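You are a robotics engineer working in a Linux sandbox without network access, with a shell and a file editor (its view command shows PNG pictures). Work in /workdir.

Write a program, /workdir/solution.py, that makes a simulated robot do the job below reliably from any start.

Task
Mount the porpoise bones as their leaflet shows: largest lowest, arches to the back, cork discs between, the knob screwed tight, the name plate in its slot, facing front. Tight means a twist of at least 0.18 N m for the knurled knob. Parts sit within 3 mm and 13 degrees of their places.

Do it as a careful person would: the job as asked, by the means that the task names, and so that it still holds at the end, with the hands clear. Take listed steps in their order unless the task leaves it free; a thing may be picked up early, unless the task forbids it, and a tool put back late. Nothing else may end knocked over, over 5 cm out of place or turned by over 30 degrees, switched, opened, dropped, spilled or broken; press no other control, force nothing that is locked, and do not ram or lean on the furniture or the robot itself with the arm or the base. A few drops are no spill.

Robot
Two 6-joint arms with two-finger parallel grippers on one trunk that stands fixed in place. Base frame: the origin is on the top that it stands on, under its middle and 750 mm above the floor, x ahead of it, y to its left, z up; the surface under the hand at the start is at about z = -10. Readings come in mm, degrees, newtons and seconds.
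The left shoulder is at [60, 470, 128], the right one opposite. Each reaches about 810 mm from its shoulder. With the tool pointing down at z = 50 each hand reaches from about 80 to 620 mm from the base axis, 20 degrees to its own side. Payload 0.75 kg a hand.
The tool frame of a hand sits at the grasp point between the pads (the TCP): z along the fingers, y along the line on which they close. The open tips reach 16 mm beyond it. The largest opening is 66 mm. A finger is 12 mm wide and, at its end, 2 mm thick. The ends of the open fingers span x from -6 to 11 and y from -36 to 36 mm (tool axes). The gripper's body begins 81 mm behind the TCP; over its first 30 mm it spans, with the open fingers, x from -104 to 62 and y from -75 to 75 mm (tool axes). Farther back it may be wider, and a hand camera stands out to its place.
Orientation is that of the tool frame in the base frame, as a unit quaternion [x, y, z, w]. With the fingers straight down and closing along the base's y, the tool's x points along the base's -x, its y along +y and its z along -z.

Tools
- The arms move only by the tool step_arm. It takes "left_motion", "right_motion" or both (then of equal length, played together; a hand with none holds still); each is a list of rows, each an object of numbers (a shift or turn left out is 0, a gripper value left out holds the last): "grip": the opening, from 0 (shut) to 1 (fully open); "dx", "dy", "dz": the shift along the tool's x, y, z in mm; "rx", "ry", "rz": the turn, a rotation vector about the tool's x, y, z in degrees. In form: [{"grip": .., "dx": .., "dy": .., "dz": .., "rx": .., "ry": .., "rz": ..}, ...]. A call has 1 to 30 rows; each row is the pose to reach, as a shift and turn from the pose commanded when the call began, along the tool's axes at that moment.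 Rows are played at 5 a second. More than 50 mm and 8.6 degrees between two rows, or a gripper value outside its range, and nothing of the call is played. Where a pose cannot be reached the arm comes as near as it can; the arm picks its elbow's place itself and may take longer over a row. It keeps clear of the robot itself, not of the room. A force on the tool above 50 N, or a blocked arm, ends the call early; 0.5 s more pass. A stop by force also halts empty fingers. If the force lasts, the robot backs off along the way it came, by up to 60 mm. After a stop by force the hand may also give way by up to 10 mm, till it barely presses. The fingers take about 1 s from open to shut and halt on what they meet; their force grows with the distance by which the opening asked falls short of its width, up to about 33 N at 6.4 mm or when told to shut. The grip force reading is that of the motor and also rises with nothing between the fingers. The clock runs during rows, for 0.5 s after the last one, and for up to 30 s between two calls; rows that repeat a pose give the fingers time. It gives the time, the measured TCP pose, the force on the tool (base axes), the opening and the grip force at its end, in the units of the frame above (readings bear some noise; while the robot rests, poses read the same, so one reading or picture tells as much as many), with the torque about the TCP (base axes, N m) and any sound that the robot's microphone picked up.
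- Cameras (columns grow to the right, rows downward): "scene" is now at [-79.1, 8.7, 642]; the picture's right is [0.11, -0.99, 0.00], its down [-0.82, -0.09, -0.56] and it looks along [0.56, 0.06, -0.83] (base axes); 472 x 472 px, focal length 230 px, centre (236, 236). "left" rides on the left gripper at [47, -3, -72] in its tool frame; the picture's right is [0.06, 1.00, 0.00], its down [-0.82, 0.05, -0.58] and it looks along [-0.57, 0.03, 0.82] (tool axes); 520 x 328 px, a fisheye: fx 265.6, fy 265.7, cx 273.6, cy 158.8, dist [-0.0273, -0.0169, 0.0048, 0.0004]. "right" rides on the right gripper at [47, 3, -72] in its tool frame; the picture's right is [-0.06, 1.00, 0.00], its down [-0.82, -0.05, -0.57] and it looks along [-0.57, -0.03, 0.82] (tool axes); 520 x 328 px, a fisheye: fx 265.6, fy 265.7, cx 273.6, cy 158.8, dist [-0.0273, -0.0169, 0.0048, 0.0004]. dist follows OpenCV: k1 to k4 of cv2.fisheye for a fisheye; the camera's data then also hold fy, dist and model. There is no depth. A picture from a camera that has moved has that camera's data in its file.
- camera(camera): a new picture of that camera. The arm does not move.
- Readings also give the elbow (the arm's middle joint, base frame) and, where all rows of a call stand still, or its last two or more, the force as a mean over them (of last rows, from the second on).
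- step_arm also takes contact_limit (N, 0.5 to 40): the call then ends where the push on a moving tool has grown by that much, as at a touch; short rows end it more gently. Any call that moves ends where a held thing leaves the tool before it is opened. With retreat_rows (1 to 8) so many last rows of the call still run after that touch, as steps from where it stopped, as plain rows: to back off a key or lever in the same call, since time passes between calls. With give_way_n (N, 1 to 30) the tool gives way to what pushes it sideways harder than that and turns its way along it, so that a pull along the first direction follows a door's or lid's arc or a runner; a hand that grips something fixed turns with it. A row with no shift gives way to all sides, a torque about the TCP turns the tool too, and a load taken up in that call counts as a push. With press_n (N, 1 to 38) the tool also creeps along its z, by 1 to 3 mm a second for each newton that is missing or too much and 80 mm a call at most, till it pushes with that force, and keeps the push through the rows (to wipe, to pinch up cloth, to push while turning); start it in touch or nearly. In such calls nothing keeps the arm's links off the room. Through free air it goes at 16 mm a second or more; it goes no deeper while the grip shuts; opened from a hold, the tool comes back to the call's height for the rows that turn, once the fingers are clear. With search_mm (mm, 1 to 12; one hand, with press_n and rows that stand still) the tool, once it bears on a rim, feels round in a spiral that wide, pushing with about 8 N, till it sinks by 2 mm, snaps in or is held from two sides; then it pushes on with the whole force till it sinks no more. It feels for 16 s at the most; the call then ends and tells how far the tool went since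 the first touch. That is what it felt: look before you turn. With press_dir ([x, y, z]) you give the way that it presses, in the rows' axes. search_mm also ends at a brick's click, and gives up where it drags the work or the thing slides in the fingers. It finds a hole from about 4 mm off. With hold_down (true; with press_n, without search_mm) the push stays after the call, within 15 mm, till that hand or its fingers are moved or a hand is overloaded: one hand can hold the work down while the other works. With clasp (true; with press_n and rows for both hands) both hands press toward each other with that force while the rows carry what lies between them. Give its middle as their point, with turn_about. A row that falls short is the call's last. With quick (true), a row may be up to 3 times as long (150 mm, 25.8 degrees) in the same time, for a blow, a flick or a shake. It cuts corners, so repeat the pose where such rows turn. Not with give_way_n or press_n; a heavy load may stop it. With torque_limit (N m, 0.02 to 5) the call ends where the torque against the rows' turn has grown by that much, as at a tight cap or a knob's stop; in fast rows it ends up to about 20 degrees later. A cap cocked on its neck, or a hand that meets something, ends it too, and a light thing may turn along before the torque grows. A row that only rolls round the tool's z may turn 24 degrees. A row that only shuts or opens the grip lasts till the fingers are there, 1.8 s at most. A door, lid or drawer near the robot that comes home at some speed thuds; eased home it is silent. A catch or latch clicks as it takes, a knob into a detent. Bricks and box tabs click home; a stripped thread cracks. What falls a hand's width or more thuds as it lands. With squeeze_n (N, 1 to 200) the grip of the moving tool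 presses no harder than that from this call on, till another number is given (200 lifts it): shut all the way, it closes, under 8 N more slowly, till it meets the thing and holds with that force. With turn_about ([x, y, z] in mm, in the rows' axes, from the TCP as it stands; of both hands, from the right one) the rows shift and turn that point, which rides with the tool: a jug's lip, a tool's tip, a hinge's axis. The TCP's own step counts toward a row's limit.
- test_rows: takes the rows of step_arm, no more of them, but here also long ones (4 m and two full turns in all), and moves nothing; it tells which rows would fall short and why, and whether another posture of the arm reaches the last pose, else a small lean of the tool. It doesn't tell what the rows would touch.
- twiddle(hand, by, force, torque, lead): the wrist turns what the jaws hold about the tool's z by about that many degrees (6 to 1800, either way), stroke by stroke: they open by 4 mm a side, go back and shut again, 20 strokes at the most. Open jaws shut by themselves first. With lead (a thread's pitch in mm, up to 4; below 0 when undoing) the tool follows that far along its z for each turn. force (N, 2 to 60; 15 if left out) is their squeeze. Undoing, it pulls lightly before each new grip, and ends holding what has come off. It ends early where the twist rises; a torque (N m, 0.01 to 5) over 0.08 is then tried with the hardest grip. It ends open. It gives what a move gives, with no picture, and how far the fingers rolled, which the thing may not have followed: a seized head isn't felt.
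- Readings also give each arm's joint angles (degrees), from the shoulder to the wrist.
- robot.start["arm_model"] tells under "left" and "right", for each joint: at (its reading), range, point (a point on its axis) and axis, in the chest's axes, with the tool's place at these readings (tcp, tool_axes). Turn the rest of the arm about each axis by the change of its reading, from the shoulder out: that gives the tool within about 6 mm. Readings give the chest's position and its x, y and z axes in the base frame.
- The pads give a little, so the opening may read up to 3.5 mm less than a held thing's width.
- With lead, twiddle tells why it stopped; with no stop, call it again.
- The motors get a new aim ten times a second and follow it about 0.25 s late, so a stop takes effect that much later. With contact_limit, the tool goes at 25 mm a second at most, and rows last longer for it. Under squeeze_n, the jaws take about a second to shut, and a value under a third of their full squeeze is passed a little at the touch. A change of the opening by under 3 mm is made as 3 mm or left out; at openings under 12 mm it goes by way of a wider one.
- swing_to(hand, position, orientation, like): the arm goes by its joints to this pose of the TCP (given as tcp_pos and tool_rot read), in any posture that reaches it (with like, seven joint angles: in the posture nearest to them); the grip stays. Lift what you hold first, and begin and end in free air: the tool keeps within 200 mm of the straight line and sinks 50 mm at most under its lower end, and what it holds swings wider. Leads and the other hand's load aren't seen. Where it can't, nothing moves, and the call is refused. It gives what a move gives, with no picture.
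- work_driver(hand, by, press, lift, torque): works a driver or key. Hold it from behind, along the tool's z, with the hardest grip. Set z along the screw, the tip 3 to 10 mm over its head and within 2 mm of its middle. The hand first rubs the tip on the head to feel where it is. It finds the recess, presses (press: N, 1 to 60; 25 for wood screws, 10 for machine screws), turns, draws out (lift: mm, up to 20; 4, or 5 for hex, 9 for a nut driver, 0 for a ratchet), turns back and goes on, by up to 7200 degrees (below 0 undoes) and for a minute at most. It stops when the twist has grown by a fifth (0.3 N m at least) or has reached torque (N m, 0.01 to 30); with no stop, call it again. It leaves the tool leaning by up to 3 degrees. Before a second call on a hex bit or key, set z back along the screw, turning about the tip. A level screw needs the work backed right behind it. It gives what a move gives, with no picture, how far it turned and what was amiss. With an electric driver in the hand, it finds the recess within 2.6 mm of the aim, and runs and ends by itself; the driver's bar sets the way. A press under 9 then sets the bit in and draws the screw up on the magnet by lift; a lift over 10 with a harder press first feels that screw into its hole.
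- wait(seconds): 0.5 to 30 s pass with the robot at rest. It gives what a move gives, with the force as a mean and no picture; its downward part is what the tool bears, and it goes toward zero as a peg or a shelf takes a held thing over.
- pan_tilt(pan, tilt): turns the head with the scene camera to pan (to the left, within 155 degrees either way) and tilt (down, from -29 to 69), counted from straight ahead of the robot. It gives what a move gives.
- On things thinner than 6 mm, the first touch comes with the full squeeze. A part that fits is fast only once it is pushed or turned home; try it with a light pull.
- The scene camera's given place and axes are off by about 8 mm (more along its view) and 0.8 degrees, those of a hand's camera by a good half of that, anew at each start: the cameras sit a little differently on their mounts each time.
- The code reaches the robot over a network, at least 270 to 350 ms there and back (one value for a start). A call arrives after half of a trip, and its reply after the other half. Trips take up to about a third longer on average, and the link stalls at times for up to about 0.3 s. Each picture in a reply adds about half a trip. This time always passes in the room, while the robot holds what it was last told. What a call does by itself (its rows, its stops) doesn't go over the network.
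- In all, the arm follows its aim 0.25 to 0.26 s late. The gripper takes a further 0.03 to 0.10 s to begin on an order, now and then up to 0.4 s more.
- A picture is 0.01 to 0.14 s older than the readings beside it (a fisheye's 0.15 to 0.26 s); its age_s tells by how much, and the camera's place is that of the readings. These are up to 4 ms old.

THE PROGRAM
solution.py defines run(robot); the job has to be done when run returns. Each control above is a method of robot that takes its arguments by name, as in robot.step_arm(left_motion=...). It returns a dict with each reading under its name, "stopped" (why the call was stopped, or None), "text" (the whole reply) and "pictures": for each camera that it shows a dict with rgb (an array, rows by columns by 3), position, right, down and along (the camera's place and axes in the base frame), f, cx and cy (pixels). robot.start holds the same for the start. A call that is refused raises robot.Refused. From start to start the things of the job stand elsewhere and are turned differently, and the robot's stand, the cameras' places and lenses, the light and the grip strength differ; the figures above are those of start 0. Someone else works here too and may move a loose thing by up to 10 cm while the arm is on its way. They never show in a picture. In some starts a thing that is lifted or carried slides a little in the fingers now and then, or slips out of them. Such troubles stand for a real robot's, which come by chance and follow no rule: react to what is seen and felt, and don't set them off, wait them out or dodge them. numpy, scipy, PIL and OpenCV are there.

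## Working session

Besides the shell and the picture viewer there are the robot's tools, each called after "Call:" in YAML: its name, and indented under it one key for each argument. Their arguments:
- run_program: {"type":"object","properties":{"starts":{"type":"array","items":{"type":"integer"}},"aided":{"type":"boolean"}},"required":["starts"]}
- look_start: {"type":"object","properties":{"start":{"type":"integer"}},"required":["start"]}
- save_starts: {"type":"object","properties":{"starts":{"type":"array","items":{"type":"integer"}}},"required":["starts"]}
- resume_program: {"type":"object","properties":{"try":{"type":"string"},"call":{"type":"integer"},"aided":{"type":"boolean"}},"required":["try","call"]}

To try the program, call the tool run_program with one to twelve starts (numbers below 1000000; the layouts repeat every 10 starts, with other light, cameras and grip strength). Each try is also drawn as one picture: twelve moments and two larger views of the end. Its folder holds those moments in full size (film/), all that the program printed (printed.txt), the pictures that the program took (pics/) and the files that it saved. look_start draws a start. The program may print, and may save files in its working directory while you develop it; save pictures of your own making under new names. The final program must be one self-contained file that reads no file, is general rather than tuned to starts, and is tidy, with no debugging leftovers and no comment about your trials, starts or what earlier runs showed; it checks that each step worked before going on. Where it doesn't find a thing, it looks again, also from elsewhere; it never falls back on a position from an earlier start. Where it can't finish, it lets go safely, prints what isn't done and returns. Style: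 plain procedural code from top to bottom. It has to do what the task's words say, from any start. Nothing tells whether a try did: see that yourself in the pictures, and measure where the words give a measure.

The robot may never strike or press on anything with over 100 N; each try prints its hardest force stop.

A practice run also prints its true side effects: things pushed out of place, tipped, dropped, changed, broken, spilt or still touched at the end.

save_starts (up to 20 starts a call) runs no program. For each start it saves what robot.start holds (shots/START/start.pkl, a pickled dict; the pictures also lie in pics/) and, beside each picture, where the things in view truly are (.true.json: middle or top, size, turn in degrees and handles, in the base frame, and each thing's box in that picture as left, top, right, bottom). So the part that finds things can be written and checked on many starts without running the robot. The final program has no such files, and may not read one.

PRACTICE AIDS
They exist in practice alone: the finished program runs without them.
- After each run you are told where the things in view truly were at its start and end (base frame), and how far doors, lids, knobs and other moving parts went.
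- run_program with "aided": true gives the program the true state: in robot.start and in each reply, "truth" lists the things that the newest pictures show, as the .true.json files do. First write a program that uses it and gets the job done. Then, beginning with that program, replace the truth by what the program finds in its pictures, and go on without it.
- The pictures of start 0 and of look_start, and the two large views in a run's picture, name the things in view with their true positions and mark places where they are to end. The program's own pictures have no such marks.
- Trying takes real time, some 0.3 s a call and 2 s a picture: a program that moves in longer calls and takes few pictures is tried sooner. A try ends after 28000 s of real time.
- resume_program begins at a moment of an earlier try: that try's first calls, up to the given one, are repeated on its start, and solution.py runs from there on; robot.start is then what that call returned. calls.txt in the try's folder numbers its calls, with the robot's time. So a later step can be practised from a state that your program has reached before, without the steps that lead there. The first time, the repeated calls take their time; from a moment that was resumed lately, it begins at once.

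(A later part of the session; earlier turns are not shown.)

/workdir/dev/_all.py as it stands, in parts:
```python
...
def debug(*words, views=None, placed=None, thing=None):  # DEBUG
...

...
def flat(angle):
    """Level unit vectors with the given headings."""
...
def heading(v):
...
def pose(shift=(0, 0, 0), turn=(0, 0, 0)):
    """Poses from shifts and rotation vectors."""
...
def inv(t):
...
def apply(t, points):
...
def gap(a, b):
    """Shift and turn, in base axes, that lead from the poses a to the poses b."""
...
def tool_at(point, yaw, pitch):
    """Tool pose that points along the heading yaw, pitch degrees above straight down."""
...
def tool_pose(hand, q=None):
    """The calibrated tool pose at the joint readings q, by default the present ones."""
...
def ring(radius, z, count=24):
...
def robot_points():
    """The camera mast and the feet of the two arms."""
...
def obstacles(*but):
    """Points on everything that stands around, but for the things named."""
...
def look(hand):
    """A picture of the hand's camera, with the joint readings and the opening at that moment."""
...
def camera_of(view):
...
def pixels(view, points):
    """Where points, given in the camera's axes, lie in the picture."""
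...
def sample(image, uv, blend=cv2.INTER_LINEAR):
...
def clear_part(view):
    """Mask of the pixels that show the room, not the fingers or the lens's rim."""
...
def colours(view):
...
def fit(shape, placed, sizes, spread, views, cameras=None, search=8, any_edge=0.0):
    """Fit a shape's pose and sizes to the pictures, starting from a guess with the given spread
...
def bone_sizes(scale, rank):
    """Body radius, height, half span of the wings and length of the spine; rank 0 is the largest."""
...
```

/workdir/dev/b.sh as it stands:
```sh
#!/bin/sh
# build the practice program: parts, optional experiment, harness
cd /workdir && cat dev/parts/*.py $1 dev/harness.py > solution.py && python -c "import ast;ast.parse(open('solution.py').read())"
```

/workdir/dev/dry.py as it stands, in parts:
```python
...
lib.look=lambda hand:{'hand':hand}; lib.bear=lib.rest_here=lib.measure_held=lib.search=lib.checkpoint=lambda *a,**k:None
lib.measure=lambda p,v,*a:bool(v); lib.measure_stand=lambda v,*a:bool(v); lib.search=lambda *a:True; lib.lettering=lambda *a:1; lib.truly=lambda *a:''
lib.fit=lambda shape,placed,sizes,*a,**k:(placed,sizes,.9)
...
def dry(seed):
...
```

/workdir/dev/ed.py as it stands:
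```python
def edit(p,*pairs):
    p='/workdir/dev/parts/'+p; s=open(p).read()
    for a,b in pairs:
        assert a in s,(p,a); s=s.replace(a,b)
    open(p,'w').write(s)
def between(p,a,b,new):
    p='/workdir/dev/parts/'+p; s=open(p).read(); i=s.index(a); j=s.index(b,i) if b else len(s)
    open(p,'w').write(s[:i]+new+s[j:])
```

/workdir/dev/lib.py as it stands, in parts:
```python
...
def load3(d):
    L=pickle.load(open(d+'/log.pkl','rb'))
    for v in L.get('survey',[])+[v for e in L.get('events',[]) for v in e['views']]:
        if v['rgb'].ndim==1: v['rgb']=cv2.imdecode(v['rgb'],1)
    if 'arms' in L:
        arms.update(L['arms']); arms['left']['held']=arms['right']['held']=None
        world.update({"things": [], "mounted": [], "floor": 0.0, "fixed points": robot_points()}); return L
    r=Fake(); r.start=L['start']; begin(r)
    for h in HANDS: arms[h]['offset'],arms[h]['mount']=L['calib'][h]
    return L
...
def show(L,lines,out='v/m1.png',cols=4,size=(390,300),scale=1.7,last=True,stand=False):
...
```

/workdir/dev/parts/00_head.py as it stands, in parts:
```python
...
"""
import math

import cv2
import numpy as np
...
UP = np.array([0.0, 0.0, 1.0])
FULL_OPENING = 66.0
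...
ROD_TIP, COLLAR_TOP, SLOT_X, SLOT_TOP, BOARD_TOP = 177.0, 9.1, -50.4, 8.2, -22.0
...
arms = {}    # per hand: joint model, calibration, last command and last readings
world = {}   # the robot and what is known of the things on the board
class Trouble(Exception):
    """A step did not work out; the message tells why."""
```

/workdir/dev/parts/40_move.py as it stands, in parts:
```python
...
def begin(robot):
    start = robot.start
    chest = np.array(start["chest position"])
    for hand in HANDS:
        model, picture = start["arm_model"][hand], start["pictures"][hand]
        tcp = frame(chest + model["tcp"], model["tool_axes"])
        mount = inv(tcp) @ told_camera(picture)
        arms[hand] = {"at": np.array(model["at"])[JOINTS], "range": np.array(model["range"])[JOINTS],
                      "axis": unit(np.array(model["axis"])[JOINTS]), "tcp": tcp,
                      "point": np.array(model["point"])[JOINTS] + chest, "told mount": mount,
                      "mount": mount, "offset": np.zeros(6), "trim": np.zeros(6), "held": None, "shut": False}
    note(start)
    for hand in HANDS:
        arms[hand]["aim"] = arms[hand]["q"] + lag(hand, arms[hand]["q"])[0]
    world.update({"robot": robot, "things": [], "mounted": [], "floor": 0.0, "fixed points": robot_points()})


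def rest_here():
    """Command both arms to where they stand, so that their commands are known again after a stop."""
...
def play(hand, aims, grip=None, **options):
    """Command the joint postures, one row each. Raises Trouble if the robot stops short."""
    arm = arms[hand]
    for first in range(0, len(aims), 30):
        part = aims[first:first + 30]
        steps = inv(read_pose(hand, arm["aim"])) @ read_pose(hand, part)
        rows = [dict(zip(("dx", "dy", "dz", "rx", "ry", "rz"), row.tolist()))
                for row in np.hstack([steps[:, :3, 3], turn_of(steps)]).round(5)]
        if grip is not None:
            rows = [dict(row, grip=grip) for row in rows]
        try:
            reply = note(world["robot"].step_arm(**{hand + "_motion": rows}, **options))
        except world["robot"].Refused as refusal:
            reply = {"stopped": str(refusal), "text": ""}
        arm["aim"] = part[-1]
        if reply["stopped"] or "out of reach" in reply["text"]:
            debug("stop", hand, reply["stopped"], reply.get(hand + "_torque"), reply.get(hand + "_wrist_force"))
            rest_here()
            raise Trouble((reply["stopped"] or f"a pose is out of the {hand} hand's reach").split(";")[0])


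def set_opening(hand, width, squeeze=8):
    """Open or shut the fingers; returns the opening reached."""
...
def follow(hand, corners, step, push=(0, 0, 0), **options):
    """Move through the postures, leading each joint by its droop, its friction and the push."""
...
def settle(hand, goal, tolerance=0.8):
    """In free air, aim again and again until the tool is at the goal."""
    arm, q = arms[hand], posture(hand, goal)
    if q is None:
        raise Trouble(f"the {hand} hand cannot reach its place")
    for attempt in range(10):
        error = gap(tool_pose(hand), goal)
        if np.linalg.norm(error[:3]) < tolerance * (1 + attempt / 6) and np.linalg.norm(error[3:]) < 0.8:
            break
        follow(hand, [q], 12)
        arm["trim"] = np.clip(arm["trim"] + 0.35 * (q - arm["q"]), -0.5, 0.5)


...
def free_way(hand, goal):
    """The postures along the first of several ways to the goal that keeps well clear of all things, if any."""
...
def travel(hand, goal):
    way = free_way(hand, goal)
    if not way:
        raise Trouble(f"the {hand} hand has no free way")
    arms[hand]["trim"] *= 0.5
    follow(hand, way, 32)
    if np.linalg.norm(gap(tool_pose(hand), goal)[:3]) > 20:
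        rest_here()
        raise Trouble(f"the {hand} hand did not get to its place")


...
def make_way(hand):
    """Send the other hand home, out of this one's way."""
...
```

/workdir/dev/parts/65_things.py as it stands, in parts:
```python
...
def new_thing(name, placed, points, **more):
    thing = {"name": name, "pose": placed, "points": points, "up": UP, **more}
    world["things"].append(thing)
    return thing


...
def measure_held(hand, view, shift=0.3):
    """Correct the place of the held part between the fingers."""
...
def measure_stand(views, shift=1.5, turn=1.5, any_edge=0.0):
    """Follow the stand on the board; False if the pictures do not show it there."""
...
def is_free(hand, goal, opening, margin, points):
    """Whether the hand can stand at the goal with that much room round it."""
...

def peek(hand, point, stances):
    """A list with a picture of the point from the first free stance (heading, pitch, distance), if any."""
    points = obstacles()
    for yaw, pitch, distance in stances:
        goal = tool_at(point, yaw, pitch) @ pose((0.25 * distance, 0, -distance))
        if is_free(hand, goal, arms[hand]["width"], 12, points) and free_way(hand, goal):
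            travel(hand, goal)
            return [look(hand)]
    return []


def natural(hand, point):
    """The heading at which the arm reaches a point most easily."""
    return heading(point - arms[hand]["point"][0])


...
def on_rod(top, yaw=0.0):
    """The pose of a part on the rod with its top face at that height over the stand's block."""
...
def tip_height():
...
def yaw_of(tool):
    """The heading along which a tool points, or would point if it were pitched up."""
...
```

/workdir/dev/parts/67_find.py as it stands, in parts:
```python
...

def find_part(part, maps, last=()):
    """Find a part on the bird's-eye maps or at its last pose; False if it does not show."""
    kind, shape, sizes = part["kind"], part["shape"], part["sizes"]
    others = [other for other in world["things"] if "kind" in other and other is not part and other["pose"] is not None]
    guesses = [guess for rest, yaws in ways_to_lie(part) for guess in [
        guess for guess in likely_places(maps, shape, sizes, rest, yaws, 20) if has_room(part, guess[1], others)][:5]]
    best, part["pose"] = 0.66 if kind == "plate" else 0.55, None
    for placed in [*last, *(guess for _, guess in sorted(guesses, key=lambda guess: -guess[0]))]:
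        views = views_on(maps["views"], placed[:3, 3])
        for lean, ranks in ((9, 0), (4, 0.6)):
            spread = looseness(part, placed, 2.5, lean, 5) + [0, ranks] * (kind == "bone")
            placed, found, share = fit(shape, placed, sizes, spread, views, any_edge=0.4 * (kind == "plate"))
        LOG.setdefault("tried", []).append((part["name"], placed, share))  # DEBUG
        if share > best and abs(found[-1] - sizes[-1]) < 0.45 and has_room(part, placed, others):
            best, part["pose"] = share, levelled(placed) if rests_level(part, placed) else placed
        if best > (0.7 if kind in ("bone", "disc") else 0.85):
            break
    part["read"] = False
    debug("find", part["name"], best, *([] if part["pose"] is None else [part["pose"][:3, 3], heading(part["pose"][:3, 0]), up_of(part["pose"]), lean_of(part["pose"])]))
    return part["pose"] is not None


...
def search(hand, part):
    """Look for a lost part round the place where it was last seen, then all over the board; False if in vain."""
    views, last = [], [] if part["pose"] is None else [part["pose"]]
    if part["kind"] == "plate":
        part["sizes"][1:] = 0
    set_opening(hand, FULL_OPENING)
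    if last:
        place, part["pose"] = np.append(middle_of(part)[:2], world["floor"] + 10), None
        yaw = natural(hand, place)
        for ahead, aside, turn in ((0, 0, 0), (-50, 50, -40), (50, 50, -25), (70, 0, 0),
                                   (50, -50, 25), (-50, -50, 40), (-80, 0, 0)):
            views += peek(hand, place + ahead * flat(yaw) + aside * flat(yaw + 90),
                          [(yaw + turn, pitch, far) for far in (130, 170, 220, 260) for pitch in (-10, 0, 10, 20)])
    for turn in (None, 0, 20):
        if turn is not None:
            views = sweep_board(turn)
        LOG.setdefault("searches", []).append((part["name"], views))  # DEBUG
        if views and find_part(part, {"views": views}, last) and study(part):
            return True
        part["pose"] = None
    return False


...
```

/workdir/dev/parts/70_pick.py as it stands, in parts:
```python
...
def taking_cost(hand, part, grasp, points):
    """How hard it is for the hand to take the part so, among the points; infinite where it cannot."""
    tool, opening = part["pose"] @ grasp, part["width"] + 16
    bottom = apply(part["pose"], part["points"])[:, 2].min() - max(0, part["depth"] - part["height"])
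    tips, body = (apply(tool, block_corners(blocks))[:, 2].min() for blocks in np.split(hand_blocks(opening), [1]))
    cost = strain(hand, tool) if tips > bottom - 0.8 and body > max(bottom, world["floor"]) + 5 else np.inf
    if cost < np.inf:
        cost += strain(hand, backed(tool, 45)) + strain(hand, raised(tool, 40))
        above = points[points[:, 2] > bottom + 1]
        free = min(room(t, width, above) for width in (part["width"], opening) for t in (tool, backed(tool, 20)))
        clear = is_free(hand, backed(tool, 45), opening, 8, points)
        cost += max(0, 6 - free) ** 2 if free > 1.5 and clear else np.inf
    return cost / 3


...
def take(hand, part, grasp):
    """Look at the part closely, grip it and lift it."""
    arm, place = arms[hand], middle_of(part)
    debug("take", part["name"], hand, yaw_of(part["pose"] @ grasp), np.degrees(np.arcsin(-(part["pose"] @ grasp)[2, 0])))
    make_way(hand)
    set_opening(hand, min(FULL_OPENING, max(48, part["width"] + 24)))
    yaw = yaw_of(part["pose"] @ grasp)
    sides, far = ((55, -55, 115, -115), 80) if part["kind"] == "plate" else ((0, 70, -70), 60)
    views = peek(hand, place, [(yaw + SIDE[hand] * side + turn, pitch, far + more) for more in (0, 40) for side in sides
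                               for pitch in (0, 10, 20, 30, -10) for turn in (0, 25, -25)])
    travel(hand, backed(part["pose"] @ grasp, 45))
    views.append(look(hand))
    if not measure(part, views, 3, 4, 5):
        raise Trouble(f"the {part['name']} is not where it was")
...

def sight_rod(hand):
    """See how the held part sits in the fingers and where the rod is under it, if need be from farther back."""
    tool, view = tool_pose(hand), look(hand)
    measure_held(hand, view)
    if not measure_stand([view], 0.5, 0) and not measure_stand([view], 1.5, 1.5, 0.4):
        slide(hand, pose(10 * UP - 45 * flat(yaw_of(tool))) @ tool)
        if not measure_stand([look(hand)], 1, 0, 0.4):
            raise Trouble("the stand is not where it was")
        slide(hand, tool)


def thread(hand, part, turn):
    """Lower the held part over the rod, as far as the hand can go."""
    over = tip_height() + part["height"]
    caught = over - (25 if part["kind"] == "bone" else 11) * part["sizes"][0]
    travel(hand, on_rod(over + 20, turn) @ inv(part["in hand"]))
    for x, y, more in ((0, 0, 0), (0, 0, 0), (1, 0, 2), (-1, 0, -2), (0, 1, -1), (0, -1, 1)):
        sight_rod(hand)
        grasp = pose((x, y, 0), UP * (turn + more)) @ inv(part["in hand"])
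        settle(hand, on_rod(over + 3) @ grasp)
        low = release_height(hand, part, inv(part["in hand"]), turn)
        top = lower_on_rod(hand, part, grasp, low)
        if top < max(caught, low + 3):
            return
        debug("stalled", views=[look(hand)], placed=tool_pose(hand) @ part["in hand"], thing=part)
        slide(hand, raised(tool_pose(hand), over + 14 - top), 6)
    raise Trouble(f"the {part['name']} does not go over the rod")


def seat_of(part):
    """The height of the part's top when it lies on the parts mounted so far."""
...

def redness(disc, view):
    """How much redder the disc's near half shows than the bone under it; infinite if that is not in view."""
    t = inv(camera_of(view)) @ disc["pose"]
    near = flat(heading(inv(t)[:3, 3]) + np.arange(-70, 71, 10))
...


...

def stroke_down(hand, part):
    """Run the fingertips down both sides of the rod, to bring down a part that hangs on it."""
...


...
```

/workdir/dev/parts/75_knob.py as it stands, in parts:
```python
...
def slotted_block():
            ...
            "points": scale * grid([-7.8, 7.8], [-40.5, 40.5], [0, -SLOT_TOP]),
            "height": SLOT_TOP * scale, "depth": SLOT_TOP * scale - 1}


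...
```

```bash
cd /workdir && python - <<'E'
import sys; sys.path.insert(0,'dev')
from ed import *
between('70_pick.py','def redness(','def stroke_down(','''def redness(disc, views):
    """How much redder the disc's near half shows than the bone under it, in the picture where that is least."""
    ratios = []
    for view in views:
        t = inv(camera_of(view)) @ disc["pose"]
        near = flat(heading(inv(t)[:3, 3]) + np.arange(-70, 71, 10))
        points = [radius * near - depth * UP for radius, depth in ((9, 0), (12, 2.4), (12, 8), (12, 11))]
        uv = pixels(view, apply(t, disc["sizes"][0] * np.reshape(points, (2, -1, 3))))
        clear, rgb = sample(clear_part(view), uv, cv2.INTER_NEAREST) > 0, sample(colours(view), uv) + 5.0
        cork, bone = rgb[..., 0] / rgb[..., 1]
        if clear.mean(1).min() > 0.4:
            ratios.append(np.percentile(cork[clear[0]], 25) / np.percentile(bone[clear[1]], 25))
    return min(ratios, default=1.1)


def shows_on_rod(hand, part):
    """Look whether the part is on the rod at its seat; the knob may stand higher."""
    loose, bone = part["kind"] == "knob", part["kind"] == "bone"
    part["pose"], yaw = on_rod(seat_of(part) + 3 * loose), yaw_of(tool_pose(hand))
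    views = [look(hand)] + peek(hand, on_rod(0.6 * seat_of(part))[:3, 3], [
        (yaw + more, pitch, far) for far in (110, 140, 170) for pitch in (30, 40) for more in (0, 15, -15)])
    measure_stand(views)
    seat = on_rod(seat_of(part) + 3 * loose)
    placed, _, share = fit(part["shape"], seat, part["sizes"], [0.5, 0.5, 3 if loose else 1.2, 0, 0, 3 * bone], views,
                           search=8 if loose else 5, any_edge=0 if bone else 0.4)
    part["pose"] = placed if loose else seat
    if part["kind"] == "disc":
        share += 2 * (redness(part, views) - 1.19)
    debug("seat", gap(seat, placed), share, views=views, placed=placed, thing=part)
    return share > (0.35 if bone else 0.52) and (loose or -3.6 < gap(seat, placed)[2] < 2.7)


''')
between('70_pick.py','def sight_rod(','def thread(','''def past_held(view):
    """The picture without the pixels that the body of the held part hides."""
    arm = arms[view["hand"]]
    part = arm["held"]
    body = np.vstack([ring(part["width"] / 2 + 1, z) for z in (1, -part["height"] - 1)])
    uv = pixels(view, apply(inv(arm["mount"]) @ part["in hand"], body))
    return dict(view, clear=cv2.fillConvexPoly(clear_part(view).copy(), cv2.convexHull(uv.astype(np.int32)), 0))


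def sight_rod(hand):
    """See how the held part sits in the fingers and where the rod is under it, if need be from both sides."""
    tool, view = tool_pose(hand), look(hand)
    measure_held(hand, view)
    if measure_stand([view], 0.5, 0) or measure_stand([past_held(view)], 1, 0):
        return
    yaw, views = yaw_of(tool), []
    for side in (90, -90):
        views += peek(hand, on_rod(tip_height() / 2)[:3, 3] + 65 * flat(yaw + side),
                      [(yaw + more, pitch, far) for far in (120, 150) for pitch in (10, 20, 0, 30)
                       for more in (0, 25, -25)])
    if not measure_stand([past_held(view) for view in views], 2, 2, 0.4):
        raise Trouble("the stand is not where it was")
    travel(hand, tool)


''')
edit('00_head.py',('''    """A step did not work out; the message tells why."""
''','''    """A step did not work out; the message tells why."""


class OutOfReach(Trouble):
    """The arm fell short of one of the poses asked for."""
'''))
edit('40_move.py',('''            raise Trouble((reply["stopped"] or f"a pose is out of the {hand} hand's reach").split(";")[0])
''','''            if reply["stopped"]:
                raise Trouble(reply["stopped"].split(";")[0])
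            raise OutOfReach(f"a pose is out of the {hand} hand's reach")
'''),('''    follow(hand, way, 32)
    if np.linalg.norm(gap(tool_pose(hand), goal)[:3]) > 20:
        rest_here()
        raise Trouble(f"the {hand} hand did not get to its place")
''','''    with suppress(OutOfReach):
        follow(hand, way, 32)
    if np.linalg.norm(gap(tool_pose(hand), goal)[:3]) > 20:
        rest_here()
        raise OutOfReach(f"the {hand} hand did not get to its place")
'''),('''"floor": 0.0, "fixed points": robot_points()})''','''"floor": 0.0, "fixed points": robot_points(),
                  "retries": 0})'''))
edit('00_head.py',('import math\n','import math\nfrom contextlib import suppress\n'))
between('65_things.py','def peek(','def natural(','''def peek(hand, point, stances):
    """A list with a picture of the point from the first free stance (heading, pitch, distance), if any.
    The headings change from retry to retry."""
    points, aside = obstacles(), (0, 0, 12, -12, 22, -22)[world["retries"] % 6]
    for yaw, pitch, distance in stances:
        goal = tool_at(point, yaw + aside, pitch) @ pose((0.25 * distance, 0, -distance))
        if is_free(hand, goal, arms[hand]["width"], 12, points) and free_way(hand, goal):
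            with suppress(OutOfReach):
                travel(hand, goal)
                return [look(hand)]
    return []


''')
edit('65_things.py',('''"up": UP, **more}''','''"up": UP, "grasps tried": [], **more}'''))
edit('75_knob.py',('''"depth": SLOT_TOP * scale - 1}''','''"depth": SLOT_TOP * scale - 1, "grasps tried": []}'''))
edit('70_pick.py',('''    """How hard it is for the hand to take the part so, among the points; infinite where it cannot."""''',
'''    """How hard it is for the hand to take the part so, among the points; infinite where it cannot.
    A grasp that has been tried more than once costs more each time."""'''),
('''    return cost / 3
''','''    tries = sum(other == hand and np.allclose(tried, grasp) for other, tried in part["grasps tried"])
    return cost / 3 + 3 * max(0, tries - 1)
'''),('''    make_way(hand)
    set_opening(hand, min(FULL_OPENING''','''    part["grasps tried"].append((hand, grasp))
    make_way(hand)
    set_opening(hand, min(FULL_OPENING'''))
edit('90_run.py',('''    for attempt in range(10):
        try:
''','''    for attempt in range(10):
        world["retries"] = attempt
        try:
'''))
edit('67_find.py',('''def find_part(part, maps, last=()):
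    """Find a part on the bird's-eye maps or at its last pose; False if it does not show."""''',
'''def find_part(part, maps, last=(), caution=0.11):
    """Find a part on the bird's-eye maps or at its last pose; False if it does not show.
    The plate, whose outline other things have too, has to fit better by the share caution."""'''),
('''0.66 if kind == "plate" else 0.55, None''','''0.55 + caution * (kind == "plate"), None'''),
('''    for turn in (None, 0, 20):
''','''    for turn, caution in ((None, 0.11), (0, 0.08), (20, 0.02)):
'''),('''{"views": views}, last) and''','''{"views": views}, last, caution) and'''))
E
sed -i 's/"fixed points": robot_points()}); return L/"fixed points": robot_points(), "retries": 0}); return L/' dev/lib.py
cat > dev/t46.py <<'E'
from lib import *
o=[]
for d in sorted(glob.glob('runs/02[58]_start*')+glob.glob('runs/03*')):
    if not os.path.exists(d+'/log.pkl'): continue
    L=load3(d); E=L['events']
    for a,e in zip(E,E[1:]):
        l=L['lines'][a['line']]
        if '] held' in l and e['line']==a['line']+1 and e['shape']=='stand_edges' and 'plate' not in l:
            s0=float(L['lines'][e['line']].split()[-1])
            if s0>.45: continue
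            v=e['views'][0]; s=a['sizes'][0]
            w,h={'bone_edges':lambda:bone_sizes(*a['sizes'])[:2]*[2,1],'disc_edges':lambda:(24.3*s,4.8*s),'knob_edges':lambda:(24.3*s,20*s)}[a['shape']]()
            arms[v['hand']]['held']={'width':w,'height':h,'in hand':inv(tool_pose(v['hand'],v['q']))@a['placed']}
            P,_,s1=fit(stand_edges,*e['stand'],[1,1,0,0,0,0],[past_held(v)],search=5)
            o.append('%s %s %.2f>%.2f(%.1f)'%(d[-2:],l.split(' [')[0][-6:],s0,s1,np.linalg.norm(gap(e['stand'][0],P)[:2])))
print(len(o),' | '.join(o))
E
python dev/t46.py & python dev/dry.py 1012 1018; wait
```

```text
20 53 disc 4 0.43>0.41(0.6) | 53 bone 5 0.36>0.44(1.2) | 53 bone 6 0.21>0.36(1.3) | 55 disc 5 0.41>0.46(1.0) | 55 bone 6 0.23>0.31(2.0) | 57 bone 6 0.34>0.55(1.6) | 58 bone 2 0.00>0.00(0.0) | 58 bone 3 0.42>0.00(0.0) | 66 bone 6 0.37>0.30(1.1) | 68 bone 6 0.00>0.00(0.0) | 68 bone 6 0.33>0.36(0.6) | 70 d knob 0.41>0.42(0.6) | 74 bone 3 0.00>0.00(0.0) | 76 bone 5 0.40>0.41(0.6) | 79 bone 1 0.35>0.00(0.0) | 79 bone 1 0.35>0.00(0.0) | 79 bone 1 0.35>0.00(0.0) | 79 bone 1 0.45>0.00(0.0) | 79 bone 3 0.00>0.00(0.0) | 79 d knob 0.12>0.22(0.9)Traceback (most recent call last):
  File "/workdir/dev/dry.py", line 64, in <module>
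    for seed in range(int(sys.argv[1]),int(sys.argv[2])): print(dry(seed),flush=True)
                                                                ~~~^^^^^^
  File "/workdir/dev/dry.py", line 56, in dry
    try: {"knob": mount_knob, "plate": mount_plate}.get(p["kind"], mount_on_rod)(p)
         ~~~~~~~~~~~~~~~~~~~~~~~~~~~~~~~~~~~~~~~~~~~~~~~~~~~~~~~~~~~~~~~~~~~~~~~^^^
  File "/workdir/dev/_all.py", line 1793, in mount_on_rod
    if not seat_on_rod(hand, part):
           ~~~~~~~~~~~^^^^^^^^^^^^
  File "/workdir/dev/_all.py", line 1779, in seat_on_rod
    if shows_on_rod(hand, part):
       ~~~~~~~~~~~~^^^^^^^^^^^^
  File "/workdir/dev/_all.py", line 1750, in shows_on_rod
    share += 2 * (redness(part, views) - 1.19)
                  ~~~~~~~^^^^^^^^^^^^^
  File "/workdir/dev/_all.py", line 1727, in redness
    t = inv(camera_of(view)) @ disc["pose"]
            ~~~~~~~~~^^^^^^
  File "/workdir/dev/_all.py", line 538, in camera_of
    return tool_pose(view["hand"], view["q"]) @ arms[view["hand"]]["mount"]
                                   ~~~~^^^^^
KeyError: 'q'
```

```bash
cd /workdir && python - <<'E'
import sys; sys.path.insert(0,'dev')
from ed import *
edit('70_pick.py',(''' or measure_stand([past_held(view)], 1, 0):''',':'))
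s=open('dev/dry.py').read()
s=s.replace("lib.measure_stand=lambda v,*a:bool(v);","lib.measure_stand=lambda v,*a:bool(v) and a!=(.5,0); lib.redness=lambda *a:1.3; lib.past_held=lambda v:v;")
open('dev/dry.py','w').write(s)
E
cat > dev/x9.py <<'E'

real_measure_stand = measure_stand
def measure_stand(views, *a):
    return real_measure_stand(views, *a) and a != (0.5, 0)
E
python dev/dry.py 1012 1024 > /tmp/a.txt & python dev/dry.py 1024 1036 > /tmp/b.txt; wait; cat /tmp/a.txt /tmp/b.txt | awk 'NF>3' | cut -c1-250; dev/b.sh dev/x9.py
```

```text
1029 (376,-101,-2) 1.09 bone 2:restage bone 3:restage
1032 (282,69,1) 1.10  plate:nopeek@take
1033 (384,55,0) 1.09 bone 1:restage bone 2:restage
1034 (270,-96,5) 1.12  plate:restageTraceback (most recent call last):
  File "/workdir/dev/dry.py", line 4, in <module>
    build(SETS[7]); S0=world['stand']['pose']; LEAF=apply(inv(S0),[t for t in world['things'] if t['name']=='leaflet'][0]['points'])
    ~~~~~^^^^^^^^^
  File "/workdir/dev/t19.py", line 4, in build
    if os.path.exists(f): placed,s,Lp,F=pickle.load(open(f,'rb'))
                                        ~~~~~~~~~~~^^^^^^^^^^^^^^
EOFError: Ran out of input
```

Call:
run_program:
  starts: [79,63]
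  aided: true

```text
start 79: the program ran to its end; ended at 1436 s after 792 calls; force stops 0; side effects: none; picture: runs/031_start79/film.png
truly, at the start (base frame, mm): largest vertebra middle [455.0, -243.0, 10.0], turned -79.0 degrees; cork disc middle [189.0, 26.0, 9.0], turned -83.0 degrees; second largest vertebra middle [403.0, 188.0, 10.0], turned -89.0 degrees; cork disc middle [195.0, -27.0, 9.0], turned -83.0 degrees; third largest vertebra middle [267.0, 176.0, 9.0], turned -78.0 degrees; cork disc middle [201.0, -80.0, 9.0], turned -83.0 degrees; third smallest vertebra middle [344.0, -263.0, 8.0], turned 22.0 degrees; cork disc middle [207.0, -133.0, 9.0], turned -83.0 degrees; second smallest vertebra middle [325.0, -156.0, 8.0], turned -76.0 degrees; cork disc middle [214.0, -186.0, 9.0], turned -83.0 degrees; smallest vertebra middle [333.0, 79.0, 7.0], turned -88.0 degrees; name plate middle [171.0, 142.0, 12.0], turned -83.0 degrees; knurled knob middle [223.0, -271.0, 8.0], turned -83.0 degrees
truly, at the end (base frame, mm): largest vertebra middle [367.0, -35.0, 44.0], turned -84.0 degrees; second largest vertebra middle [364.0, -35.0, 76.0], turned -85.0 degrees; third largest vertebra middle [361.0, -36.0, 106.0], turned -87.0 degrees; third smallest vertebra middle [358.0, -37.0, 135.0], turned -88.0 degrees; second smallest vertebra middle [355.0, -37.0, 163.0], turned -88.0 degrees; smallest vertebra middle [352.0, -37.0, 191.0], turned -89.0 degrees; name plate middle [286.0, -43.0, 36.0], turned -84.0 degrees; knurled knob middle [342.0, -37.0, 213.0], turned -11.0 degrees
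All parts are mounted.

start 63: the program ran to its end; ended at 1510 s after 794 calls; force stops 0; side effects: none; picture: runs/031_start63/film.png
truly, at the start (base frame, mm): largest vertebra middle [363.0, -323.0, 9.0], turned -92.0 degrees; cork disc middle [158.0, 18.0, 10.0], turned -89.0 degrees; second largest vertebra middle [357.0, 141.0, 11.0], turned -95.0 degrees; cork disc middle [159.0, -29.0, 10.0], turned -89.0 degrees; third largest vertebra middle [243.0, 228.0, 7.0], turned 73.0 degrees; cork disc middle [160.0, -75.0, 10.0], turned -89.0 degrees; third smallest vertebra middle [199.0, -326.0, 6.0], turned -5.0 degrees; cork disc middle [161.0, -122.0, 10.0], turned -89.0 degrees; second smallest vertebra middle [328.0, -204.0, 10.0], turned 99.0 degrees; cork disc middle [162.0, -169.0, 10.0], turned -89.0 degrees; smallest vertebra middle [210.0, 113.0, 9.0], turned -105.0 degrees; name plate middle [152.0, 121.0, 13.0], turned -89.0 degrees; knurled knob middle [155.0, -260.0, 10.0], turned -76.0 degrees
truly, at the end (base frame, mm): largest vertebra middle [308.0, -49.0, 41.0], turned -87.0 degrees; second largest vertebra middle [305.0, -50.0, 69.0], turned -90.0 degrees; third largest vertebra middle [302.0, -50.0, 95.0], turned -90.0 degrees; third smallest vertebra middle [299.0, -50.0, 121.0], turned -91.0 degrees; second smallest vertebra middle [297.0, -50.0, 145.0], turned -91.0 degrees; cork disc middle [285.0, -50.0, 55.0], turned -56.0 degrees; smallest vertebra middle [293.0, -50.0, 169.0], turned -91.0 degrees; name plate middle [237.0, -50.0, 34.0], turned -90.0 degrees; knurled knob middle [285.0, -50.0, 188.0], turned -87.0 degrees; bone display stand middle [281.0, -50.0, 95.0], turned -90.0 degrees
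441 bone 5: the bone 5 is not where it was
All parts are mounted.
```

```bash
cd /workdir && python - <<'E'
import re,glob
for d in sorted(glob.glob('runs/031*')):
    L=open(d+'/log.txt').read().split('\n'); o=[]
    for a,b,c in zip(L,L[1:],L[2:]):
        if '] held' in a and '] stand' in b and '] stand' in c:
            v=c[c.rindex('[')+1:].replace(']',' ').split(); o.append('%s>%s(%s,%s)'%(b.split()[-1],v[-1],v[0],v[1]))
    print(d[-2:],*o); print(' seat',*[l.split()[-1] for l in L if '] seat' in l],'stalled',sum('stalled' in l for l in L),'wiggled',sum('wiggled' in l for l in L))
E
cat dev/t29.py | head -20; python dev/t29.py runs/031* runs/030* 2>&1 | cut -c1-250; cat dev/t30.py | head -20
```

```text
63 0.93>0.79(0.3,-0.2) 1.00>0.86(0.5,-0.4) 0.88>0.78(0.1,-0.2) 0.94>0.80(0.5,0.1) 0.94>0.82(-0.2,0.6) 0.66>0.84(-0.2,-0.2) 0.88>0.80(-0.,-0.5) 0.82>0.82(0.9,-0.5) 0.43>0.64(0.4,0.7) 0.87>0.80(1.3,-1.) 0.60>0.81(-0.5,-0.4) 0.76>0.80(-0.1,0.)
 seat 0.80 0.96 0.64 1.02 0.72 0.85 0.57 0.85 0.52 1.19 0.55 stalled 0 wiggled 2
79 0.44>0.83(-0.1,0.3) 0.88>0.86(0.7,-1.) 0.53>0.77(0.2,-0.2) 1.00>0.84(-0.4,-0.4) 0.00>0.87(-0.4,0.5) 0.94>0.88(0.7,-0.8) 0.82>0.83(0.1,0.1) 0.88>0.82(0.7,-0.7) 0.67>0.86(0.,0.2) 0.95>0.85(0.4,0.2) 0.89>0.79(0.8,0.) 0.30>0.85(-0.4,0.9)
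 seat 0.77 0.94 0.74 0.96 0.62 0.97 0.59 1.09 0.58 0.85 0.64 stalled 0 wiggled 0
import re,sys,numpy as np
for d in sys.argv[1:]:
    P=[];free=[]
    for l in open(d+'/log.txt'):
        m=re.search(r' tight (-?\d+) \[.*\] (-?[\d.]+) knob\(.* y(-?\d+) t\d+\) stand\(.* y(-?\d+) ',l)
        if m:
            if m.group(1) in('25','26'): P.append([])
            P[-1].append([float(x) for x in m.groups()])
        m=re.search(r'  stroke \[.*\] (-?[\d.]+) ',l)
        if m and not P: free.append(float(m.group(1)))
    o=[]
    for p in P[:6]:
        p=np.array(p); w=lambda a:(a+180)%360-180
        o.append('hand%d knob%d stand%d %.2f>%.2f'%(p[0,0]-p[-1,0],w(p[0,2]-p[-1,2]),w(p[0,3]-p[-1,3]),p[:3,1].mean(),p[-3:,1].mean()))
    print(d[-2:],'free %.2f(%d)'%(np.mean(free[:-1]),len(free)),' | '.join(o))
numpy/_core/fromnumeric.py:3860: RuntimeWarning: Mean of empty slice.
  return _methods._mean(a, axis=axis, dtype=dtype,
numpy/_core/_methods.py:144: RuntimeWarning: invalid value encountered in scalar divide
  ret = ret.dtype.type(ret / rcount)
63 free 0.03(13) hand44 knob28 stand0 0.13>0.32
79 free 0.05(12) hand54 knob51 stand0 0.17>0.22 | hand22 knob22 stand0 0.29>0.35
70 free 0.03(13) hand54 knob52 stand0 0.15>0.21 | hand54 knob37 stand0 0.22>0.31 | hand38 knob14 stand1 0.26>0.35
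74 free 0.04(15) hand54 knob45 stand0 0.12>0.20 | hand38 knob36 stand0 0.24>0.32
76 free nan(0) 
79 free 0.04(12) hand54 knob43 stand0 0.24>0.32
import pickle,glob,re,numpy as np,sys
for d in sys.argv[1:]:
    T=open(d+'/log.txt').read().split('\n')
    for i,l in enumerate(T):
        if 'TROUBLE' in l and ('left the tool' in l or 'between the fingers' in l) and 'TROUBLE' not in ''.join(T[i-3:i]):
            j=max(k for k in range(i) if 'before closing' in T[k]); k=max(k for k in range(i) if '] take' in T[k])
            n0,n=[int(x[1:x.index(']')]) for x in (T[j],l)]
            L=pickle.load(open(d+'/log.pkl','rb')); h='left' if ' left' in T[k] else 'right'
            print(d[-11:],T[k][5:30],[(a-n0,round(r[h+'_tcp_pos'][2]),r[h+'_gripper_width']) for a,_,r in L['replies'] if n0<a<=n and 't' in r and h+'_tcp_pos' in r])
```

```bash
cd /workdir && python dev/final.py && cp solution.py dev/final_b.py && dev/b.sh && echo built
```

```text
2143 lines; long: []
built
```

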